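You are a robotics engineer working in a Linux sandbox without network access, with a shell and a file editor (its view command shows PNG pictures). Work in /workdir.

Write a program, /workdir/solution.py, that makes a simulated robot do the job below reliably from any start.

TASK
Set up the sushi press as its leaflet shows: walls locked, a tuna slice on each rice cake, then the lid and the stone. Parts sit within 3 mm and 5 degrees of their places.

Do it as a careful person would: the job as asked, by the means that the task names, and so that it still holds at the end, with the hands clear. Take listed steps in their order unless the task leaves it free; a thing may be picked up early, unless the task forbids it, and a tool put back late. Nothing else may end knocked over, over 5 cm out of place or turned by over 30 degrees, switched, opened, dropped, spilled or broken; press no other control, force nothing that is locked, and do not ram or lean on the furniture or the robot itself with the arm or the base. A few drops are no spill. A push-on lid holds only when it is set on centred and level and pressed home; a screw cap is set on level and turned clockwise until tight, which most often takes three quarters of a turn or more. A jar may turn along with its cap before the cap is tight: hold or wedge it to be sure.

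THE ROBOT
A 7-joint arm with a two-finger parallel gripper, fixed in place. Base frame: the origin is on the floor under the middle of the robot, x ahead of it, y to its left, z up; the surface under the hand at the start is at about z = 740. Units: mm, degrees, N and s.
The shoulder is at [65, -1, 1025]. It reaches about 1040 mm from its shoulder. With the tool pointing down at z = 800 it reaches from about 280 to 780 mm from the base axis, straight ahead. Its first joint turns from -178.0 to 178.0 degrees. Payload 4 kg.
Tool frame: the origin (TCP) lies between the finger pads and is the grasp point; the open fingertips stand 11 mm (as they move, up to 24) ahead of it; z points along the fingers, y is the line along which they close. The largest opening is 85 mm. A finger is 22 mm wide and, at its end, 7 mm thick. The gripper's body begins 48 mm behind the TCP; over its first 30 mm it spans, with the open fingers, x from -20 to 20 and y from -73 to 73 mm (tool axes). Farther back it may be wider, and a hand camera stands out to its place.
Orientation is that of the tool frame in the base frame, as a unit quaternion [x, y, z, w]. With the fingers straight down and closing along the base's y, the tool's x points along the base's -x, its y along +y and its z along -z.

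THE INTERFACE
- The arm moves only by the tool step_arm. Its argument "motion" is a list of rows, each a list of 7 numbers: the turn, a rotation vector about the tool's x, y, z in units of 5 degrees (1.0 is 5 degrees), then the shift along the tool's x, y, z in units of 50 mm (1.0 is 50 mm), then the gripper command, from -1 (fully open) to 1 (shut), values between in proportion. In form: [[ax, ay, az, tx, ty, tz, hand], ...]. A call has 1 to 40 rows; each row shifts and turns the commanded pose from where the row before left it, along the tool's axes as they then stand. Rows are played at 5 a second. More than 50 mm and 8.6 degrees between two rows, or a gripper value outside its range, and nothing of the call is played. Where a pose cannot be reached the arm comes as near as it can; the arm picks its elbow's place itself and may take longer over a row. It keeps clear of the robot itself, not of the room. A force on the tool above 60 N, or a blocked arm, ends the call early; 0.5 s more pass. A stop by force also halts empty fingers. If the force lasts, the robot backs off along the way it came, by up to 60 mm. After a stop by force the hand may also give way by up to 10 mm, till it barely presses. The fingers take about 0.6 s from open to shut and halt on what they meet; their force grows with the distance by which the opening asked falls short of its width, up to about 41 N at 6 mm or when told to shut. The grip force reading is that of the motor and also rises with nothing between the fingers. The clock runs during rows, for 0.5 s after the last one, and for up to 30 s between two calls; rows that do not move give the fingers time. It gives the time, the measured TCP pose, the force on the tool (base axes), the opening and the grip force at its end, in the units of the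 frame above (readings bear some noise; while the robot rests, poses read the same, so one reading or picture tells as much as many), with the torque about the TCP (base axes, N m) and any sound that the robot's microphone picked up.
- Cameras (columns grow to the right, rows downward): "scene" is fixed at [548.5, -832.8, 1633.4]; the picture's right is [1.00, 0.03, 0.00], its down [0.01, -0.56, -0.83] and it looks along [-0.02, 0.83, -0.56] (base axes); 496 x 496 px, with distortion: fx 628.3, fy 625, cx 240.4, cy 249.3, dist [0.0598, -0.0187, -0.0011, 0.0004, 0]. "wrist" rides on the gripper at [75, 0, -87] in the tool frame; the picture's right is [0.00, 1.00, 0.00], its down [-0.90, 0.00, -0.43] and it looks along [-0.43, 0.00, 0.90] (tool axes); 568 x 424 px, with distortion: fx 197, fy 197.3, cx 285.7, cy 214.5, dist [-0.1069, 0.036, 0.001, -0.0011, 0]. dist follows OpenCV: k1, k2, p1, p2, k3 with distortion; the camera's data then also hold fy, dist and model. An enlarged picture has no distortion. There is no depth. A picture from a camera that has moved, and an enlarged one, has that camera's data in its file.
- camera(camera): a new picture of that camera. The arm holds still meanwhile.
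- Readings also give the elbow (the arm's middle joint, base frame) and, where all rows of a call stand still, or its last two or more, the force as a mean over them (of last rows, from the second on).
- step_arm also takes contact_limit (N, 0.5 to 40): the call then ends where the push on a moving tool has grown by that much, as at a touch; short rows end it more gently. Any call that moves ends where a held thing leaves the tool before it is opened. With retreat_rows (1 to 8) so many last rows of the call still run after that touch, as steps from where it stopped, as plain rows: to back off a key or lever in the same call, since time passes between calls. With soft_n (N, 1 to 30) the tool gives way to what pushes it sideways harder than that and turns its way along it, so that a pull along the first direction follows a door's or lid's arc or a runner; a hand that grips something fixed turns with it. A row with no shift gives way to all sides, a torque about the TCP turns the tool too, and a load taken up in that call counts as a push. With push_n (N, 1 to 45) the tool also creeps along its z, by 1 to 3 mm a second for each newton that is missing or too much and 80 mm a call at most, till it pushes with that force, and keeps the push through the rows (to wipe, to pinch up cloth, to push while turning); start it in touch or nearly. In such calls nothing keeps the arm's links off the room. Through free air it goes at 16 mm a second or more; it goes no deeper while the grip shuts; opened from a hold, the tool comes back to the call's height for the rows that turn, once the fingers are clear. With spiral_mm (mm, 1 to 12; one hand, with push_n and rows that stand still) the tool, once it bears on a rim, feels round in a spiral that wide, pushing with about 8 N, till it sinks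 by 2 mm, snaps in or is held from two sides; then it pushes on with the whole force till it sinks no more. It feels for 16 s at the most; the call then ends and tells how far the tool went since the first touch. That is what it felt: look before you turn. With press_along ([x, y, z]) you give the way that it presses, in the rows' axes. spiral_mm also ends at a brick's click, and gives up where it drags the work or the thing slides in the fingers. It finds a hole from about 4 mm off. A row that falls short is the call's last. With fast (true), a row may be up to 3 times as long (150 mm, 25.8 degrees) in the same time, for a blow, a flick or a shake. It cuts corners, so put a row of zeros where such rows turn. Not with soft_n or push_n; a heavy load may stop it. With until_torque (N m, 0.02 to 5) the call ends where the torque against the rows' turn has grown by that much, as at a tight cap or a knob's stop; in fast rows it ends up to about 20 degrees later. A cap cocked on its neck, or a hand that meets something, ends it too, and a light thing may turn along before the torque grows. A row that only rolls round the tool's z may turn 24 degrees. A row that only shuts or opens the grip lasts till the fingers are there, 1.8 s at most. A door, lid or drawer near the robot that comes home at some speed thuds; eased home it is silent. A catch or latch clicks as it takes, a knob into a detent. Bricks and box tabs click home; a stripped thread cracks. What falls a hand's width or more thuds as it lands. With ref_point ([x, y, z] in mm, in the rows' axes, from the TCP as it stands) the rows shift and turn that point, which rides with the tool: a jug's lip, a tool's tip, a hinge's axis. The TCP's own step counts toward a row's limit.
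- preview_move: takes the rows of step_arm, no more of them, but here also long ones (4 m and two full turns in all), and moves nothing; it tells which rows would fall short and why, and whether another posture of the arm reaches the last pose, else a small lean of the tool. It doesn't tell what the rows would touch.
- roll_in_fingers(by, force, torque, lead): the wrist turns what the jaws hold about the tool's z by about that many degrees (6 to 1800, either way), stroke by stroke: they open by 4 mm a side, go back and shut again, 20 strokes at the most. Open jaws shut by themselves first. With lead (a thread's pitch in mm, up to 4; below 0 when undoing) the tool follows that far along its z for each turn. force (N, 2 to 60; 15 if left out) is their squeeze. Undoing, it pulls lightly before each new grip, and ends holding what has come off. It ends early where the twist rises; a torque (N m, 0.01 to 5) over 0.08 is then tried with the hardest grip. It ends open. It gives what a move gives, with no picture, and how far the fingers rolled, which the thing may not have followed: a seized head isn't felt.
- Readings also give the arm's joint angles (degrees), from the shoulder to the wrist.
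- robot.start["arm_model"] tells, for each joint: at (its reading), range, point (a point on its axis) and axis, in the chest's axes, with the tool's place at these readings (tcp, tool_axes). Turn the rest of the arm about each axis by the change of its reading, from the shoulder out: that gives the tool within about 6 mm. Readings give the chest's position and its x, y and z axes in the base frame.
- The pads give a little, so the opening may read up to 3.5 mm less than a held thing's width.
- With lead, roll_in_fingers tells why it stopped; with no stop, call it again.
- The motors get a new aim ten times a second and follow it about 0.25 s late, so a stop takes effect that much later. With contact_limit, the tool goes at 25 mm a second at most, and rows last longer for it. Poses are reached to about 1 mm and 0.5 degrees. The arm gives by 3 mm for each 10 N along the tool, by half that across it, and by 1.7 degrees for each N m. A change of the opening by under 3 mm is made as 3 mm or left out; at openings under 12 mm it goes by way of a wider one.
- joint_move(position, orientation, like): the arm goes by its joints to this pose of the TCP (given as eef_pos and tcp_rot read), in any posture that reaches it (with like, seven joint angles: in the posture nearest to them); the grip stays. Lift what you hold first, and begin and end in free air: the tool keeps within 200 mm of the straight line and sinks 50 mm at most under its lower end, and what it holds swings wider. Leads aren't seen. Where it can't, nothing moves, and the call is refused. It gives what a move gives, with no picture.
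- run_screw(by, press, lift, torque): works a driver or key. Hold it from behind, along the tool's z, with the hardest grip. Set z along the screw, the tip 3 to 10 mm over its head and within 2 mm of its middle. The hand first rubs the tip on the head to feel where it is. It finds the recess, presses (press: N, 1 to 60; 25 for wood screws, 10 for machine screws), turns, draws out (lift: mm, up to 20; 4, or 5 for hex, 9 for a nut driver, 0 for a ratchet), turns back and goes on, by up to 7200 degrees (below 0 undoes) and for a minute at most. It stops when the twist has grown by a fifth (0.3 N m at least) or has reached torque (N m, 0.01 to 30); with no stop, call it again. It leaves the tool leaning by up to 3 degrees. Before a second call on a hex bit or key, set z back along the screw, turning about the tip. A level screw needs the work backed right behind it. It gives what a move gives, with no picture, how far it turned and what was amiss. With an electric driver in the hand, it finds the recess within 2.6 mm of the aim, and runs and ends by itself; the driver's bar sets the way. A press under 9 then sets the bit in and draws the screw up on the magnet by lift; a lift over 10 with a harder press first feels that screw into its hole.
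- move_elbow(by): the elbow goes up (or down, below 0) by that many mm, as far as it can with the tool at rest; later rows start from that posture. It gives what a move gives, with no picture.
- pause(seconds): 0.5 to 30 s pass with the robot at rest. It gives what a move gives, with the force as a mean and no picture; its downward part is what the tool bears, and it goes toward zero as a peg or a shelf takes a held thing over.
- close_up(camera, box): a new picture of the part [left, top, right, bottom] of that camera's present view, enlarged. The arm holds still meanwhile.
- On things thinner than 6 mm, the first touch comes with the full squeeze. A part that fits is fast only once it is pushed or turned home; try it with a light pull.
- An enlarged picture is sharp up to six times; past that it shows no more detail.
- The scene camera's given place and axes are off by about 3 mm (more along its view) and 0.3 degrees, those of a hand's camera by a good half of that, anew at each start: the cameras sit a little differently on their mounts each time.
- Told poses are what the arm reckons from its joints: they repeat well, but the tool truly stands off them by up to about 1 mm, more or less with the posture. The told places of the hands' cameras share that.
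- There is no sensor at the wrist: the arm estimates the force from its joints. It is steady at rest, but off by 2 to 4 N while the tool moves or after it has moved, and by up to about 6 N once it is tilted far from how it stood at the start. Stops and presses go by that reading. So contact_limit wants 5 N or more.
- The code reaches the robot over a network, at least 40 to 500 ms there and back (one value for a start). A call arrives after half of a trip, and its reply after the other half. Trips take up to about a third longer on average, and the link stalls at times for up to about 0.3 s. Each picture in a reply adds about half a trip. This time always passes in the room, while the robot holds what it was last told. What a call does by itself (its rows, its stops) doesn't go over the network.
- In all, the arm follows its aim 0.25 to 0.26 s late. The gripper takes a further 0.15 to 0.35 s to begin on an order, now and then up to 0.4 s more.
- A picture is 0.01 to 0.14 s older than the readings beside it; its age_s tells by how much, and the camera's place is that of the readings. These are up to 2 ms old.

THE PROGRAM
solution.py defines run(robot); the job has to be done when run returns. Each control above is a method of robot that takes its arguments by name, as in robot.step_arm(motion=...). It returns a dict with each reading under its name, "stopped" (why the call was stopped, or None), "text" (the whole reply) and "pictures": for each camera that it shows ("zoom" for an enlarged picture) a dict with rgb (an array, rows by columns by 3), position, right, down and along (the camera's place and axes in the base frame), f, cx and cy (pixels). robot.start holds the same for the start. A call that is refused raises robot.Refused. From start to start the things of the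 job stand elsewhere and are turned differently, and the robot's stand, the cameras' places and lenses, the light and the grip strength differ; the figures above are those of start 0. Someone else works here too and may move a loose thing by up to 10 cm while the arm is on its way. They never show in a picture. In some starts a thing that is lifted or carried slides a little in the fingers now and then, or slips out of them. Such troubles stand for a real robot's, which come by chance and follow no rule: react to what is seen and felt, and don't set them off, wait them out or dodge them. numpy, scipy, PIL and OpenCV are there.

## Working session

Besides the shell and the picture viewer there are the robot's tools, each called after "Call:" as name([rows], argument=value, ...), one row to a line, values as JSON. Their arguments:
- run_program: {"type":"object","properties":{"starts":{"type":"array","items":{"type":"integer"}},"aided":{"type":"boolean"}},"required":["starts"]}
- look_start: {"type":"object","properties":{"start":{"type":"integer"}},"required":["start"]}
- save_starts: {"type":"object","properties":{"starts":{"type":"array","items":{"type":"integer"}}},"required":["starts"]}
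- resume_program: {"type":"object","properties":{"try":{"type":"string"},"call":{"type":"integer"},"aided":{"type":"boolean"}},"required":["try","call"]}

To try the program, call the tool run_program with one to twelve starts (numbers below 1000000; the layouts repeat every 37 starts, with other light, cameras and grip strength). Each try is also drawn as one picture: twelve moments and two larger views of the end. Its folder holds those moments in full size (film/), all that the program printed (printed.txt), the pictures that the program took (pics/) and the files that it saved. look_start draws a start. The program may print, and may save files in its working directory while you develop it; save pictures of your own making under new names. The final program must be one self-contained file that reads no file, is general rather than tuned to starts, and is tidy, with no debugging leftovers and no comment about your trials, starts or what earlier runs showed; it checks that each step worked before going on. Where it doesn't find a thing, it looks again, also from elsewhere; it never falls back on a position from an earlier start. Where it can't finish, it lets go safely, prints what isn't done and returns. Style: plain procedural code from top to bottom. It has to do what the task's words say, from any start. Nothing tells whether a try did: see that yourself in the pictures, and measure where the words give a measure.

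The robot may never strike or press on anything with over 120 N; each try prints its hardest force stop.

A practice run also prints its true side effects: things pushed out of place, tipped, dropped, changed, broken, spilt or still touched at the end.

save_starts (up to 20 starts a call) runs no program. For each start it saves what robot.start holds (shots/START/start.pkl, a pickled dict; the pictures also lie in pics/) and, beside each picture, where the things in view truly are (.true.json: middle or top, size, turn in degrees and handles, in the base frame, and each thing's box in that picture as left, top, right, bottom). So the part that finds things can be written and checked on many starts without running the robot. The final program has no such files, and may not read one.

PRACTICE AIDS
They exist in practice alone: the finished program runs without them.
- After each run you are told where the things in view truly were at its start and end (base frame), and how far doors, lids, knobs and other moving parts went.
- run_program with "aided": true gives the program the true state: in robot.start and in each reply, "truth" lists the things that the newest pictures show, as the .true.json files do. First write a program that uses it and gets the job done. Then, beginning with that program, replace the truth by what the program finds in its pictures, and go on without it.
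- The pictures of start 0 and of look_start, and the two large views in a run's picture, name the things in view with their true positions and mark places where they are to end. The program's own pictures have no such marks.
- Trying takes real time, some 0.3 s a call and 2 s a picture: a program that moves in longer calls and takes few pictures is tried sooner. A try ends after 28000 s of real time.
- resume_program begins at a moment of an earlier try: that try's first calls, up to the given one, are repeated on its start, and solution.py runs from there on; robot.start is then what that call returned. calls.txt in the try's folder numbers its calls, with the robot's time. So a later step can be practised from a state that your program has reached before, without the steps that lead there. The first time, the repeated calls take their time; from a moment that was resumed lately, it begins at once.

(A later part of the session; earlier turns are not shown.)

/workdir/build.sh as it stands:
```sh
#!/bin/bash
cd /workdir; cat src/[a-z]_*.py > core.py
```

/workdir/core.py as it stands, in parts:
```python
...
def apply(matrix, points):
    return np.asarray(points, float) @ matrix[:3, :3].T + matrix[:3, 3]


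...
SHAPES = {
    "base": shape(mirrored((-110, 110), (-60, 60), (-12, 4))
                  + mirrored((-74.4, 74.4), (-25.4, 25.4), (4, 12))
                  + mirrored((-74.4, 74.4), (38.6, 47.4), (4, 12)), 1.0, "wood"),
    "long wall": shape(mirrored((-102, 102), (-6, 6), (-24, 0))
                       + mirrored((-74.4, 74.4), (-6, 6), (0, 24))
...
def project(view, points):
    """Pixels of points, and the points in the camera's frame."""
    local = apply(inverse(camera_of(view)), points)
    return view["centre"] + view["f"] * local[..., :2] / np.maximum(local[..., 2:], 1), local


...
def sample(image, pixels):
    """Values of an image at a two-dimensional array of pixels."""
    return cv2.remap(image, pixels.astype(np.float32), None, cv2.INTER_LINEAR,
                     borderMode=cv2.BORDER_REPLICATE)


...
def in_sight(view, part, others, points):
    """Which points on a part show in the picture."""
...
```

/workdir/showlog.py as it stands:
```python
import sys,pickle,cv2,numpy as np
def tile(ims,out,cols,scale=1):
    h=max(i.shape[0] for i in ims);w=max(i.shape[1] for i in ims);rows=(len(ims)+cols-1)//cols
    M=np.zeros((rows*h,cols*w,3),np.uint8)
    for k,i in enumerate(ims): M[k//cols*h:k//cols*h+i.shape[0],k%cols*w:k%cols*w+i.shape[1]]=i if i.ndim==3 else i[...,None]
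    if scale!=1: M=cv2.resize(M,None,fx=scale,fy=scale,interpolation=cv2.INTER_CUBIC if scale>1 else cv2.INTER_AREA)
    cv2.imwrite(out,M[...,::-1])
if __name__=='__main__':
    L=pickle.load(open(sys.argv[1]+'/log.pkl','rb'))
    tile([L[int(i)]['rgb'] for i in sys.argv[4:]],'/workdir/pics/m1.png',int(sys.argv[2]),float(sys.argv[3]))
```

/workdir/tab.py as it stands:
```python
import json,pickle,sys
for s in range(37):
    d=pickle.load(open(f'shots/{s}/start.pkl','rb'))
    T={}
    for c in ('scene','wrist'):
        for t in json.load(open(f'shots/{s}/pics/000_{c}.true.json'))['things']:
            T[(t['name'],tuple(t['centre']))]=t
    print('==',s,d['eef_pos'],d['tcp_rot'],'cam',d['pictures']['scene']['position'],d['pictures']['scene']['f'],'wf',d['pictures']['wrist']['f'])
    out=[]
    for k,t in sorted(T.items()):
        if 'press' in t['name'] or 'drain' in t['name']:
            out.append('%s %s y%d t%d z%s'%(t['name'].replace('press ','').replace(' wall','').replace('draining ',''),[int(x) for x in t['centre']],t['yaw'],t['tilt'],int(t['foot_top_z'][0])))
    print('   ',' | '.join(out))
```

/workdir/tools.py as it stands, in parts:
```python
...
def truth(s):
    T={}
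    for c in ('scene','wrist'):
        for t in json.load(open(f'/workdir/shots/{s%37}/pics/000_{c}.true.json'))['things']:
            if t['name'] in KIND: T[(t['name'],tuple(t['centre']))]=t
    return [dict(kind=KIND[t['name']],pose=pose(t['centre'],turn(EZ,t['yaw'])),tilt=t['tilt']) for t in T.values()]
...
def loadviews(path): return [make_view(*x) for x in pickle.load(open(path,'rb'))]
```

View /workdir/start0/pics/000_scene.png

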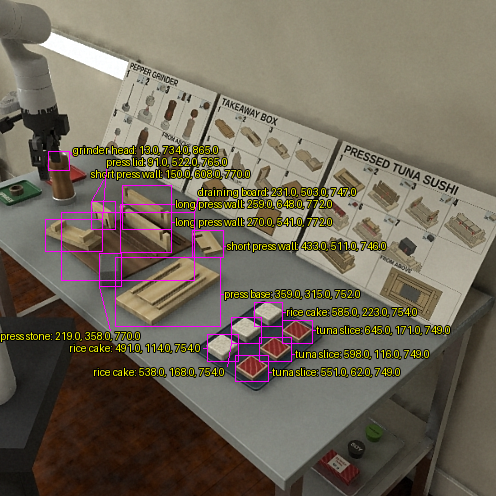

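```bash
cd /workdir && python tab.py | cut -c1-420 && cat shots/0/pics/000_scene.true.json | head -c 2500; nproc; python -c "import numpy,scipy,cv2;print(numpy.__version__,scipy.__version__,cv2.__version__)"
```

```text
== 0 [90.7, 451.1, 988.9] [0.0, 1.0, 0.0, 0.0] cam [ 548.5 -832.8 1633.4] 628.3 wf 197.0
    board [231, 503, 747] y-46 t0 z740 | long [259, 648, 772] y-45 t0 z748 | long [270, 541, 772] y-46 t0 z748 | base [359, 315, 752] y-129 t0 z740 | lid [91, 522, 765] y-30 t0 z748 | stone [219, 358, 770] y100 t0 z748 | short [150, 608, 770] y128 t7 z740 | short [433, 511, 746] y114 t90 z740
== 1 [113.3, 446.2, 983.2] [0.0, 1.0, 0.001, 0.0] cam [ 599.3 -541.1 1443.6] 455.4 wf 197.0
    board [221, 509, 747] y-47 t0 z740 | long [261, 546, 772] y-47 t0 z748 | long [294, 577, 772] y-47 t0 z748 | base [476, 390, 752] y-48 t0 z740 | lid [61, 507, 765] y125 t0 z748 | stone [254, 390, 770] y-14 t0 z748 | short [188, 559, 772] y-47 t0 z748 | short [269, 472, 772] y-47 t0 z748
== 2 [460.0, 16.8, 1018.8] [-0.001, 1.0, 0.0, 0.002] cam [ 927.7 -267.7 1695.8] 455.7 wf 197.0
    long [444, 508, 772] y-45 t0 z748 | long [476, 540, 772] y-45 t0 z748 | base [575, 243, 752] y-17 t0 z740 | lid [230, 481, 762] y-130 t13 z740 | stone [391, 327, 770] y56 t0 z748 | short [308, 556, 770] y126 t7 z740 | short [591, 472, 764] y-128 t0 z740
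== 3 [508.0, -194.3, 1034.1] [0.0, 1.0, 0.0, 0.001] cam [ -51.2 -808.3 2011.3] 621.3 wf 197.0
    board [468, 23, 747] y-90 t0 z740 | long [568, 23, 772] y-90 t0 z748 | long [601, 112, 764] y-90 t0 z740 | base [551, -196, 752] y-166 t0 z740 | lid [411, 150, 764] y-93 t5 z740 | stone [329, -59, 768] y-72 t11 z740 | short [348, 82, 772] y-94 t0 z748 | short [478, -37, 772] y-90 t0 z748
== 4 [473.4, 266.7, 1070.7] [0.0, 1.0, 0.0, 0.001] cam [ 626.3 -547.1 1561.6] 454.1 wf 197.0
    board [359, 409, 747] y-48 t0 z740 | long [400, 446, 772] y-48 t0 z748 | long [433, 476, 772] y-48 t0 z748 | base [543, 200, 752] y72 t0 z740 | lid [223, 463, 764] y138 t5 z740 | stone [384, 257, 768] y133 t9 z740 | short [296, 327, 772] y-165 t0 z748 | short [406, 372, 772] y-48 t0 z748
== 5 [83.5, 451.5, 1056.5] [-0.001, 1.0, 0.001, 0.001] cam [ 849.6 -392.3 1436.6] 440.5 wf 197.0
    board [299, 574, 747] y-31 t0 z740 | long [327, 621, 772] y-31 t0 z748 | long [350, 660, 772] y-31 t0 z748 | base [540, 361, 752] y4 t0 z740 | lid [178, 576, 765] y-37 t0 z748 | stone [368, 457, 770] y-40 t11 z740 | short [253, 614, 772] y-31 t0 z748 | short [355, 552, 772] y-31 t0 z748
== 6 [174.5, 425.2, 984.5] [-0.001, 1.0, 0.0, 0.0] cam [ 667.5 -418.9 1621.6] 448.4 wf 197.0
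    board [311, 446, 747] y-46 t0 z740 | long [351, 484, 772] y-46 t0 z748 | long [383, 515, 772] y-46 t0 z748 | base [518, 319, 752] y-129 t0 z740 | lid [155, 479, 764] y144 t5 z740 | stone [311, 299, 770] y-63 t0 z748 | short [277, 496, 772] y-46 t0 z748 | short [360, 410, 772] y-46 t0 z748
== 7 [540.7, 52.9, 988.4] [0.0, 1.0, 0.0, 0.0] cam [ 180.4 -729.8 1651.8] 474.3 wf 197.0
    board [467, 144, 747] y-91 t0 z740 | long [522, 143, 772] y-91 t0 z748 | long [567, 142, 772] y-91 t0 z748 | base [462, -147, 752] y-160 t0 z740 | lid [398, 182, 765] y-91 t0 z748 | stone [360, 22, 769] y130 t9 z740 | short [315, 215, 746] y87 t90 z740 | short [476, 84, 772] y-91 t0 z748
== 8 [301.2, 372.5, 1027.6] [0.0, 1.0, -0.001, -0.001] cam [ 785.  -348.  1659.2] 480.3 wf 197.0
    board [322, 456, 747] y-38 t0 z740 | long [356, 499, 772] y-38 t0 z748 | long [383, 535, 772] y-38 t0 z748 | base [460, 248, 752] y-119 t0 z740 | lid [186, 398, 765] y125 t10 z740 | stone [346, 348, 770] y52 t0 z748 | short [228, 546, 770] y-18 t8 z740 | short [375, 427, 772] y-38 t0 z748
== 9 [496.7, 7.9, 1012.0] [0.0, 1.0, 0.0, 0.0] cam [-401.   394.6 1436.2] 516.5 wf 197.0
    long [362, 562, 772] y-47 t0 z748 | long [395, 592, 772] y-47 t0 z748 | base [547, 377, 752] y8 t0 z740 | lid [155, 540, 764] y-45 t6 z740 | stone [316, 389, 770] y16 t0 z748 | short [198, 618, 750] y86 t90 z740 | short [370, 487, 772] y-47 t0 z748
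== 10 [351.0, 255.7, 1029.1] [0.0, 1.0, 0.0, 0.0] cam [ 741.4 -330.7 1645.1] 481.8 wf 197.0
    board [368, 520, 747] y-51 t0 z740 | long [411, 554, 772] y-51 t0 z748 | long [446, 583, 772] y-51 t0 z748 | base [577, 331, 752] y157 t0 z740 | lid [257, 515, 765] y-155 t0 z748 | stone [368, 410, 770] y39 t0 z748 | short [338, 572, 772] y-51 t0 z748 | short [414, 480, 772] y-51 t0 z748
== 11 [453.9, 221.1, 1039.7] [0.0, 1.0, 0.0, 0.0] cam [ 993.8 -339.3 1597.4] 441.6 wf 197.0
    board [383, 436, 747] y-45 t0 z740 | long [342, 530, 772] y-45 t0 z748 | long [454, 506, 772] y-45 t0 z748 | base [613, 255, 752] y110 t0 z740 | lid [283, 395, 765] y-135 t0 z748 | stone [406, 311, 770] y-4 t0 z748 | short [248, 498, 764] y-143 t0 z740 | short [432, 400, 772] y-45 t0 z748
== 12 [345.5, 289.1, 1041.7] [0.001, 1.0, 0.0, 0.0] cam [ 568.2 -555.1 1461.4] 451.8 wf 197.0
    board [276, 476, 747] y-49 t0 z740 | long [318, 512, 772] y-49 t0 z748 | long [352, 542, 772] y-49 t0 z748 | base [438, 283, 752] y-149 t0 z740 | lid [142, 540, 763] y138 t5 z740 | stone [312, 332, 767] y40 t13 z740 | short [171, 372, 764] y-47 t0 z740 | short [323, 437, 772] y-49 t0 z748
== 13 [346.3, 301.8, 1082.2] [-0.001, 1.0, 0.0, -0.001] cam [ 714.4 -164.3 1727. ] 465.1 wf 197.0
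    board [297, 574, 747] y-40 t0 z740 | long [332, 616, 772] y-40 t0 z748 | long [361, 650, 772] y-40 t0 z748 | base [520, 383, 752] y161 t0 z740 | lid [198, 607, 765] y142 t0 z748 | stone [257, 438, 770] y86 t10 z740 | short [257, 620, 772] y-40 t0 z748 | short [349, 542, 772] y-40 t0 z748
== 14 [186.2, 413.6, 1027.8] [0.0, 1.0, 0.0, 0.0] cam [ 654.9 -581.  1457.9] 432.4 wf 197.0
    long [422, 507, 772] y-44 t0 z748 | long [453, 539, 772] y-44 t0 z748 | base [581, 332, 752] y-139 t0 z740 | lid [265, 467, 765] y145 t0 z748 | stone [397, 357, 770] y46 t0 z748 | short [347, 515, 772] y-44 t0 z748 | short [434, 433, 772] y-44 t0 z748
== 15 [81.4, 367.2, 1074.2] [-0.002, 1.0, 0.001, 0.0] cam [ 635.8 -230.2 1701.9] 408.3 wf 197.0
    board [260, 542, 747] y-50 t0 z740 | long [303, 578, 772] y-50 t0 z748 | long [337, 607, 772] y-50 t0 z748 | base [481, 345, 752] y-53 t0 z740 | lid [131, 588, 765] y-87 t6 z740 | stone [289, 420, 770] y-7 t0 z748 | short [225, 480, 772] y-148 t0 z748 | short [307, 503, 772] y-50 t0 z748
== 16 [305.0, 344.1, 989.4] [0.0, 1.0, 0.0, 0.0] cam [1110.7 -613.5 1701.3] 676.0 wf 197.0
    board [357, 500, 747] y-42 t0 z740 | long [393, 541, 772] y-42 t0 z748 | long [423, 575, 772] y-42 t0 z748 | base [569, 356, 752] y-48 t0 z740 | lid [274, 448, 765] y133 t0 z748 | stone [399, 353, 769] y-80 t8 z740 | short [318, 547, 772] y-42 t0 z748 | short [408, 468, 772] y-42 t0 z748
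== 17 [409.2, 208.0, 1079.6] [0.0, 1.0, 0.0, -0.002] cam [ 861.7 -222.4 1610.8] 454.8 wf 197.0
    long [306, 587, 772] y-52 t0 z748 | long [341, 614, 772] y-52 t0 z748 | base [480, 386, 752] y-167 t0 z740 | lid [173, 542, 765] y165 t0 z748 | stone [260, 442, 770] y38 t0 z748 | short [234, 606, 772] y-52 t0 z748 | short [308, 512, 772] y-52 t0 z748
== 18 [419.1, 242.4, 1092.0] [0.0, 1.0, 0.0, 0.0] cam [ 839.1 -494.9 1518.3] 455.7 wf 197.0
    board [404, 446, 747] y-43 t0 z740 | long [441, 486, 772] y-43 t0 z748 | long [472, 519, 772] y-43 t0 z748 | base [623, 290, 752] y-60 t0 z740 | lid [304, 389, 765] y166 t0 z748 | stone [400, 298, 770] y-160 t0 z748 | short [332, 584, 764] y32 t0 z740 | short [454, 412, 772] y-43 t0 z748
== 19 [413.4, 137.4, 1055.1] [0.0, 1.0, 0.0, 0.0] cam [ 918.9 -495.6 1572.6] 449.5 wf 197.0
    board [395, 363, 747] y-56 t0 z740 | long [440, 394, 772] y-56 t0 z748 | long [478, 419, 772] y-56 t0 z748 | base [596, 149, 752] y-163 t0 z740 | lid [207, 366, 761] y-95 t12 z740 | stone [368, 210, 770] y-166 t0 z748 | short [370, 419, 772] y-56 t0 z748 | short [437, 319, 772] y-56 t0 z748
== 20 [226.5, 400.2, 1014.2] [0.0, 1.0, 0.0, 0.0] cam [ 931.2 -490.7 1413.4] 436.1 wf 197.0
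    board [299, 433, 747] y-45 t0 z740 | long [338, 472, 772] y-45 t0 z748 | long [370, 504, 772] y-45 t0 z748 | base [495, 268, 752] y80 t0 z740 | lid [176, 415, 765] y-134 t0 z748 | stone [264, 332, 770] y-17 t0 z748 | short [264, 483, 772] y-45 t0 z748 | short [349, 398, 772] y-45 t0 z748
== 21 [459.7, 16.1, 1046.1] [0.0, 1.0, 0.0, 0.001] cam [  91.9 -982.7 1813.4] 676.0 wf 197.0
    board [422, 193, 747] y-99 t0 z740 | long [477, 185, 772] y-99 t0 z748 | long [521, 178, 772] y-99 t0 z748 | base [527, -95, 752] y22 t0 z740 | lid [362, 311, 765] y-126 t0 z748 | stone [343, 96, 770] y94 t0 z748 | short [423, 132, 772] y-99 t0 z748 | short [441, 251, 772] y-99 t0 z748
== 22 [332.0, 318.1, 1079.8] [0.0, 1.0, 0.0, 0.0] cam [ 562.6 -419.3 1586.2] 430.2 wf 197.0
    board [292, 510, 747] y-45 t0 z740 | long [330, 549, 772] y-45 t0 z748 | long [351, 675, 746] y149 t90 z740 | base [517, 373, 752] y-58 t0 z740 | lid [138, 480, 765] y56 t6 z740 | stone [239, 377, 770] y-74 t11 z740 | short [202, 556, 772] y135 t0 z748 | short [341, 475, 772] y-45 t0 z748
== 23 [327.0, 323.0, 1080.6] [0.0, 1.0, 0.001, -0.001] cam [ 741.9 -317.1 1720. ] 468.8 wf 197.0
    board [398, 473, 747] y-42 t0 z740 | long [435, 514, 772] y-42 t0 z748 | long [528, 582, 746] y-46 t90 z740 | base [624, 277, 752] y180 t0 z740 | lid [257, 471, 765] y77 t0 z748 | stone [409, 332, 770] y-64 t0 z748 | short [360, 521, 772] y-42 t0 z748 | short [450, 441, 772] y-42 t0 z748
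== 24 [335.4, -253.5, 985.9] [0.0, 1.0, 0.0, 0.0] cam [-259.   951.1 2063. ] 676.0 wf 197.0
    long [520, 130, 772] y-91 t0 z748 | long [565, 129, 772] y-91 t0 z748 | base [525, -114, 752] y176 t0 z740 | lid [345, 199, 765] y-180 t0 z748 | stone [394, 46, 770] y-1 t0 z748 | short [475, 70, 772] y-91 t0 z748 | short [475, 279, 764] y4 t0 z740
== 25 [476.2, 261.2, 1012.3] [0.0, 1.0, 0.0, 0.0] cam [ 559.4 -539.8 1517. ] 428.7 wf 197.0
    board [366, 450, 747] y-44 t0 z740 | long [404, 490, 772] y-44 t0 z748 | long [436, 522, 772] y-44 t0 z748 | base [549, 187, 752] y-121 t0 z740 | lid [250, 389, 765] y-74 t0 z748 | stone [393, 322, 770] y135 t0 z748 | short [330, 499, 772] y-44 t0 z748 | short [416, 415, 772] y-44 t0 z748
== 26 [444.4, -119.7, 1057.5] [-0.001, 1.0, 0.0, 0.001] cam [-125.1  392.5 1721.8] 449.4 wf 197.0
    long [374, 533, 772] y-38 t0 z748 | long [402, 568, 772] y-38 t0 z748 | base [592, 334, 752] y-129 t0 z740 | lid [173, 497, 763] y-97 t6 z740 | stone [327, 380, 770] y-69 t0 z748 | short [299, 534, 772] y-38 t0 z748 | short [394, 460, 772] y-38 t0 z748
== 27 [398.6, 229.3, 1076.0] [0.0, 1.0, 0.0, 0.0] cam [-314.3  351.6 1482.2] 485.3 wf 197.0
    board [317, 519, 747] y-44 t0 z740 | long [356, 559, 772] y-44 t0 z748 | long [387, 591, 772] y-44 t0 z748 | base [480, 333, 752] y44 t0 z740 | lid [203, 505, 765] y-35 t0 z748 | stone [375, 419, 770] y-43 t0 z748 | short [281, 568, 772] y-44 t0 z748 | short [368, 485, 772] y-44 t0 z748
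== 28 [431.2, 160.1, 1063.0] [0.0, 1.0, 0.0, 0.0] cam [-158.6  373.9 1585.3] 486.7 wf 197.0
    long [393, 596, 772] y-48 t0 z748 | long [426, 626, 772] y-48 t0 z748 | base [561, 372, 752] y144 t0 z740 | lid [258, 511, 765] y16 t0 z748 | stone [324, 405, 770] y-97 t0 z748 | short [319, 610, 772] y-48 t0 z748 | short [399, 521, 772] y-48 t0 z748
== 29 [349.2, 299.0, 1003.7] [0.001, 1.0, 0.0, 0.0] cam [ 799.5 -737.3 1803.2] 650.1 wf 197.0
    board [382, 467, 747] y-46 t0 z740 | long [422, 505, 772] y-46 t0 z748 | long [454, 537, 772] y-46 t0 z748 | base [595, 271, 752] y38 t0 z740 | lid [277, 432, 765] y100 t0 z748 | stone [347, 313, 770] y-170 t10 z740 | short [348, 517, 772] y-46 t0 z748 | short [431, 431, 772] y-46 t0 z748
== 30 [360.4, -275.4, 993.7] [-0.001, 1.0, 0.0, 0.0] cam [ -19.4  520.2 1443.3] 579.6 wf 197.0
    long [502, 114, 772] y-83 t0 z748 | long [546, 119, 772] y-83 t0 z748 | base [488, -183, 752] y169 t0 z740 | lid [349, 145, 765] y20 t0 z748 | stone [399, -13, 770] y-159 t0 z748 | short [450, 168, 772] y-83 t0 z748 | short [464, 49, 772] y-83 t0 z748
== 31 [451.4, 87.5, 1045.4] [0.0, 1.0, 0.0, 0.0] cam [ 188.8 -723.4 1688.7] 460.9 wf 197.0
    board [468, 95, 747] y-90 t0 z740 | long [541, 59, 772] y-91 t0 z748 | long [568, 95, 772] y-90 t0 z748 | base [488, -180, 752] y7 t0 z740 | lid [350, 156, 765] y-79 t0 z748 | stone [353, -37, 768] y-89 t9 z740 | short [445, 49, 772] y-93 t0 z748 | short [478, 155, 772] y-90 t0 z748
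== 32 [424.2, 177.8, 1068.6] [0.0, 1.0, 0.0, 0.001] cam [-211.7  489.  1454.9] 527.9 wf 197.0
    long [398, 546, 772] y-47 t0 z748 | long [431, 577, 772] y-47 t0 z748 | base [546, 295, 752] y-147 t0 z740 | lid [253, 482, 765] y62 t0 z748 | stone [343, 341, 770] y-116 t0 z748 | short [324, 559, 772] y-47 t0 z748 | short [468, 429, 770] y-47 t7 z740
== 33 [238.0, 402.4, 1008.9] [0.0, 1.0, 0.001, 0.0] cam [ 626.6 -489.9 1981.6] 615.0 wf 197.0
    board [370, 504, 747] y-45 t0 z740 | long [409, 543, 772] y-45 t0 z748 | long [441, 575, 772] y-45 t0 z748 | base [593, 326, 752] y-165 t0 z740 | lid [295, 480, 765] y-45 t0 z748 | stone [372, 354, 770] y106 t0 z748 | short [295, 619, 764] y59 t0 z740 | short [419, 469, 772] y-45 t0 z748
== 34 [443.0, -122.9, 1066.1] [0.0, 1.0, 0.0, 0.0] cam [-227.5  567.6 1547.3] 541.2 wf 197.0
    long [393, 624, 746] y-32 t90 z740 | long [408, 468, 772] y-47 t0 z748 | base [517, 216, 752] y-49 t0 z740 | lid [222, 443, 765] y-116 t0 z748 | stone [340, 287, 770] y72 t0 z748 | short [334, 481, 772] y-47 t0 z748 | short [417, 394, 772] y-47 t0 z748
== 35 [284.8, 361.3, 1044.6] [0.0, 1.0, 0.001, 0.0] cam [ 935.5 -461.4 1450.6] 418.4 wf 197.0
    board [390, 519, 747] y-53 t0 z740 | long [434, 551, 772] y-53 t0 z748 | long [471, 578, 772] y-53 t0 z748 | base [543, 302, 752] y-160 t0 z740 | lid [290, 571, 765] y-51 t0 z748 | stone [341, 359, 769] y-75 t11 z740 | short [356, 458, 772] y36 t0 z748 | short [434, 476, 772] y-53 t0 z748
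== 36 [483.5, 247.6, 1023.7] [-0.001, 1.0, 0.001, 0.0] cam [-297.9  625.5 1410.3] 574.1 wf 197.0
    board [249, 458, 747] y-47 t0 z740 | long [289, 496, 772] y-47 t0 z748 | long [322, 526, 772] y-47 t0 z748 | base [455, 309, 752] y-118 t0 z740 | lid [164, 408, 765] y-89 t0 z748 | stone [257, 348, 770] y43 t0 z748 | short [215, 508, 772] y-47 t0 z748 | short [298, 421, 772] y-47 t0 z748
{"time_s": 0.0, "things": [{"name": "press base", "centre": [359.0, 315.0, 752.0], "size": [220.0, 120.0, 24.0], "yaw": -129.0, "tilt": 0, "foot_top_z": [740.0, 764.0], "box": [115, 257, 220, 326]}, {"name": "long press wall", "centre": [259.0, 648.0, 772.0], "size": [204.0, 12.0, 48.0], "yaw": -45.0, "tilt": 0, "foot_top_z": [748.0, 796.0], "box": [122, 185, 171, 229]}, {"name": "short press wall", "centre": [150.0, 608.0, 770.0], "size": [100.0, 12.0, 48.0], "yaw": 128.0, "tilt": 7, "foot_top_z": [740.0, 800.0], "box": [91, 201, 115, 229]}, {"name": "long press wall", "centre": [270.0, 541.0, 772.0], "size": [204.0, 12.0, 48.0], "yaw": -46.0, "tilt": 0, "foot_top_z": [748.0, 796.0], "box": [120, 204, 171, 252]}, {"name": "short press wall", "centre": [433.0, 511.0, 746.0], "size": [100.0, 12.0, 48.0], "yaw": 114.0, "tilt": 90, "foot_top_z": [740.0, 752.0], "box": [192, 230, 223, 257]}, {"name": "rice cake", "centre": [491.0, 114.0, 754.0], "size": [47.0, 47.0, 20.0], "yaw": -41.0, "tilt": 0, "foot_top_z": [744.0, 764.0], "box": [207, 334, 238, 361]}, {"name": "tuna slice", "centre": [551.0, 62.0, 749.0], "size": [46.0, 46.0, 11.0], "yaw": -41.0, "tilt": 0, "foot_top_z": [744.0, 755.0], "box": [235, 355, 268, 381]}, {"name": "rice cake", "centre": [538.0, 168.0, 754.0], "size": [47.0, 47.0, 20.0], "yaw": -41.0, "tilt": 0, "foot_top_z": [744.0, 764.0], "box": [231, 317, 261, 343]}, {"name":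 "tuna slice", "centre": [598.0, 116.0, 749.0], "size": [46.0, 46.0, 11.0], "yaw": -41.0, "tilt": 0, "foot_top_z": [744.0, 755.0], "box": [259, 337, 291, 361]}, {"name": "rice cake", "centre": [585.0, 223.0, 754.0], "size": [47.0, 47.0, 20.0], "yaw": -41.0, "tilt": 0, "foot_top_z": [744.0, 764.0], "box": [254, 302, 282, 326]}, {"name": "tuna slice", "centre": [645.0, 171.0, 749.0], "size": [46.0, 46.0, 11.0], "yaw": -41.0, "tilt": 0, "foot_top_z": [744.0, 755.0], "box": [282, 320, 312, 343]}, {"name": "press lid", "centre": [91.0, 522.0, 765.0], "size": [148.0, 50.0, 34.0], "yaw": -30.0, "tilt": 0, "foot_top_z": [748.0, 782.0], "box": [45, 219, 102, 251]}, {"name": "press stone", "centre": [219.0, 358.0, 770.0], "size": [74.0, 46.0, 45.0], "yaw": 100.0, "tilt": 0, "foot_top_z": [748.0, 793.0], "box": [99, 253, 121, 286]}, {"name": "draining board", "centre": [231.0, 503.0, 747.0], "size": [230.0, 250.0, 15.0], "yaw": -46.0, "tilt": 0, "foot_top_z": [740.0, 755.0], "box": [61, 212, 194, 280]}, {"name": "grinder nut", "centre": [13.0, 734.0, 893.0], "size": [23.0, 23.0, 152
2.3.5 1.16.1 4.12.0
```

```bash
cd /workdir && ./build.sh && cat > t4.py <<'E'
from tools import *
S=[0,2,3,7,8,9,11,19,22,23,31,34]
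def logc(rgb):
    l=np.log(rgb+4);return np.stack([l[...,0]-l[...,1],l[...,1]-l[...,2],l.mean(-1)],-1)
for s in S:
    V=loadviews(f'runs/008_start{s}/views.pkl');T=truth(s)
    for nm,vs in (('scene',V[:1]),('wrist',V[2:])):
        px=np.vstack([logc(v['rgb'][::4,::4]).reshape(-1,3) for v in vs])
        g=px[(np.hypot(px[:,0],px[:,1])<0.2)&(px[:,2]>np.log(50))]
        ref=np.median(g,0)
        for k in range(3): ref=np.median(g[np.hypot(*(g[:,:2]-ref[:2]).T)<0.04],0)
        out='%2d %s ref %s '%(s,nm,np.r_[ref[:2],np.exp(ref[2])])
        for kinds in (('base','long wall','short wall','lid'),('stone',),('rice cake',),('tuna slice',)):
            a=[]
            for p in T:
                if p['kind'] not in kinds or p['tilt']>0: continue
                F=SHAPES[p['kind']]['faces'];F=F[F[:,1,2]>.5]
                pts=apply(p['pose'],F[:,0]*[.8,.8,1])
                for v in vs:
                    m=in_sight(v,p,T,pts+[0,0,.3])
                    if m.any(): a.append(logc(sample(v['rgb'],project(v,pts[m])[0][None])[0])-ref)
            if a:
                a=np.vstack(a);q=np.percentile(a,[10,50,90],axis=0)
                out+='\n     %-10s u %s v %s b %s'%(kinds[0],q[:,0],q[:,1],q[:,2])
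        if nm=='wrist' or s in(0,9,31): print(out)
E
python t4.py
python - <<'E'
import sys;sys.path.insert(0,'/workdir')
from tools import *
ims=[]
for s,ks in ((31,(4,11)),(9,(9,10)),(22,(5,9))):
    V=loadviews(f'/workdir/runs/008_start{s}/views.pkl')
    for k in ks: ims.append(np.clip(V[k]['rgb'],0,255).astype(np.uint8))
print(ims[0].shape)
cv2.imwrite('/tmp/a.png',np.vstack([np.hstack(ims[:3]),np.hstack(ims[3:])])[...,::-1])
E
```

```text
 0 scene ref [  0.03   0.1  156.4 ] 
     base       u [0.05 0.09 0.12] v [0.11 0.2  0.24] b [-0.67 -0.12 -0.01]
     stone      u [-0.04 -0.03  0.02] v [-0.06 -0.05 -0.  ] b [-0.69 -0.52 -0.48]
     rice cake  u [-0.02  0.    0.01] v [-0.01  0.01  0.02] b [-0.07  0.16  0.18]
     tuna slice u [0.44 0.88 0.98] v [-0.03 -0.    0.04] b [-0.91 -0.79 -0.57]
 0 wrist ref [  0.05   0.11 125.87] 
     base       u [0.11 0.13 0.15] v [0.18 0.22 0.27] b [-0.25  0.17  0.28]
     stone      u [0.01 0.01 0.02] v [-0.02 -0.01 -0.  ] b [-0.27 -0.2  -0.14]
     rice cake  u [0.03 0.04 0.05] v [0.03 0.04 0.06] b [0.37 0.45 0.51]
     tuna slice u [0.49 0.82 1.05] v [-0.04  0.01  0.05] b [-0.65 -0.38 -0.06]
 2 wrist ref [  0.     0.07 170.31] 
     base       u [0.05 0.11 0.14] v [0.17 0.21 0.25] b [-0.12  0.22  0.3 ]
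     stone      u [0.01 0.01 0.01] v [-0.01 -0.01 -0.  ] b [-0.22 -0.16 -0.09]
     rice cake  u [-0. -0. -0.] v [-0.07 -0.06  0.01] b [0.39 0.41 0.42]
     tuna slice u [0.26 0.68 1.  ] v [-0.01  0.01  0.07] b [-0.49 -0.2   0.21]
 3 wrist ref [  0.03   0.12 128.41] 
     base       u [0.11 0.13 0.17] v [0.18 0.23 0.3 ] b [-0.39  0.13  0.26]
     rice cake  u [0.01 0.03 0.05] v [0.02 0.04 0.06] b [0.33 0.5  0.62]
     tuna slice u [0.24 0.78 1.02] v [-0.03 -0.01  0.02] b [-0.62 -0.3   0.39]
 7 wrist ref [ -0.03   0.02 130.29] 
     base       u [0.11 0.13 0.16] v [0.19 0.23 0.28] b [-0.31  0.11  0.28]
     rice cake  u [0.03 0.04 0.05] v [0.03 0.05 0.06] b [0.36 0.5  0.58]
     tuna slice u [0.52 0.8  1.05] v [-0.03 -0.01  0.04] b [-0.69 -0.35 -0.02]
 8 wrist ref [  0.04   0.08 110.67] 
     base       u [0.11 0.13 0.15] v [0.19 0.23 0.27] b [-0.21  0.17  0.28]
     stone      u [-0.    0.01  0.01] v [-0.02 -0.02 -0.01] b [-0.36 -0.21 -0.15]
     rice cake  u [0.03 0.04 0.05] v [0.04 0.05 0.07] b [0.28 0.47 0.54]
     tuna slice u [0.5  0.84 1.11] v [-0.02  0.    0.03] b [-0.65 -0.39 -0.05]
 9 scene ref [  0.06   0.13 132.15] 
     base       u [0.09 0.11 0.13] v [0.17 0.21 0.25] b [-0.06  0.25  0.36]
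     stone      u [-0.    0.    0.01] v [-0.02 -0.01 -0.  ] b [-0.07 -0.06 -0.03]
     rice cake  u [-0.04 -0.01  0.01] v [-0.02  0.02  0.04] b [0.04 0.51 0.56]
     tuna slice u [0.23 0.79 0.93] v [-0.01  0.03  0.06] b [-0.33 -0.23 -0.07]
 9 wrist ref [  0.03   0.06 163.06] 
     base       u [0.11 0.13 0.16] v [0.18 0.22 0.29] b [-0.27  0.11  0.24]
     stone      u [0.02 0.03 0.04] v [-0.01  0.    0.02] b [-0.58 -0.36 -0.25]
     rice cake  u [-0.03 -0.02  0.02] v [-0.06  0.02  0.06] b [0.37 0.43 0.46]
     tuna slice u [0.37 0.77 1.  ] v [-0.04  0.    0.06] b [-0.59 -0.3   0.16]
11 wrist ref [  0.02   0.11 163.38] 
     base       u [0.07 0.12 0.15] v [0.17 0.22 0.27] b [-0.22  0.1   0.25]
     stone      u [0.   0.01 0.02] v [-0.01 -0.    0.01] b [-0.31 -0.21 -0.14]
     rice cake  u [-0.03 -0.02 -0.01] v [-0.1  -0.05  0.  ] b [0.36 0.41 0.45]
     tuna slice u [0.01 0.68 1.  ] v [-0.06  0.01  0.04] b [-0.49 -0.17  0.4 ]
19 wrist ref [  0.03   0.1  179.52] 
     base       u [0.03 0.1  0.16] v [0.16 0.21 0.28] b [-0.32  0.15  0.24]
     stone      u [0.01 0.02 0.03] v [-0.01 -0.    0.01] b [-0.56 -0.24 -0.14]
     rice cake  u [-0.03 -0.03 -0.02] v [-0.1  -0.08  0.01] b [0.32 0.36 0.36]
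     tuna slice u [0.26 0.71 1.03] v [-0.02 -0.    0.03] b [-0.59 -0.26  0.14]
22 wrist ref [  0.07   0.06 172.19] 
     base       u [0.06 0.12 0.15] v [0.18 0.21 0.26] b [-0.19  0.11  0.23]
     rice cake  u [-0.07 -0.07  0.02] v [-0.05  0.    0.05] b [0.29 0.37 0.4 ]
     tuna slice u [0.25 0.79 1.02] v [-0.03 -0.01  0.03] b [-0.64 -0.34  0.17]
23 wrist ref [  0.12   0.09 121.51] 
     base       u [0.1  0.12 0.15] v [0.18 0.22 0.27] b [-0.14  0.16  0.28]
     stone      u [0.   0.01 0.02] v [-0.03 -0.02 -0.01] b [-0.23 -0.17 -0.1 ]
     rice cake  u [0.04 0.04 0.05] v [0.05 0.06 0.07] b [0.41 0.47 0.53]
     tuna slice u [0.27 0.73 1.02] v [-0.02  0.    0.07] b [-0.57 -0.27  0.26]
31 scene ref [  0.07   0.14 118.6 ] 
     base       u [0.1  0.12 0.14] v [0.19 0.23 0.26] b [-0.16  0.04  0.18]
     rice cake  u [0.03 0.03 0.04] v [0.03 0.03 0.04] b [0.19 0.41 0.44]
     tuna slice u [0.18 0.82 0.96] v [-0.01  0.03  0.08] b [-0.59 -0.41 -0.11]
31 wrist ref [  0.05   0.14 105.26] 
     base       u [0.1  0.13 0.15] v [0.19 0.23 0.27] b [-0.23  0.15  0.28]
     rice cake  u [0.03 0.03 0.04] v [0.02 0.03 0.05] b [0.38 0.48 0.55]
     tuna slice u [0.59 0.79 1.01] v [-0.02  0.    0.04] b [-0.56 -0.36 -0.15]
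34 wrist ref [  0.01   0.03 134.37] 
     base       u [0.11 0.13 0.15] v [0.18 0.22 0.26] b [-0.24  0.13  0.25]
     stone      u [-0.    0.01  0.02] v [-0.03 -0.02 -0.01] b [-0.38 -0.22 -0.15]
     rice cake  u [0.03 0.04 0.05] v [0.05 0.06 0.07] b [0.37 0.45 0.52]
     tuna slice u [0.58 0.8  1.08] v [-0.02  0.01  0.04] b [-0.64 -0.37 -0.12]
(421, 568, 3)
```

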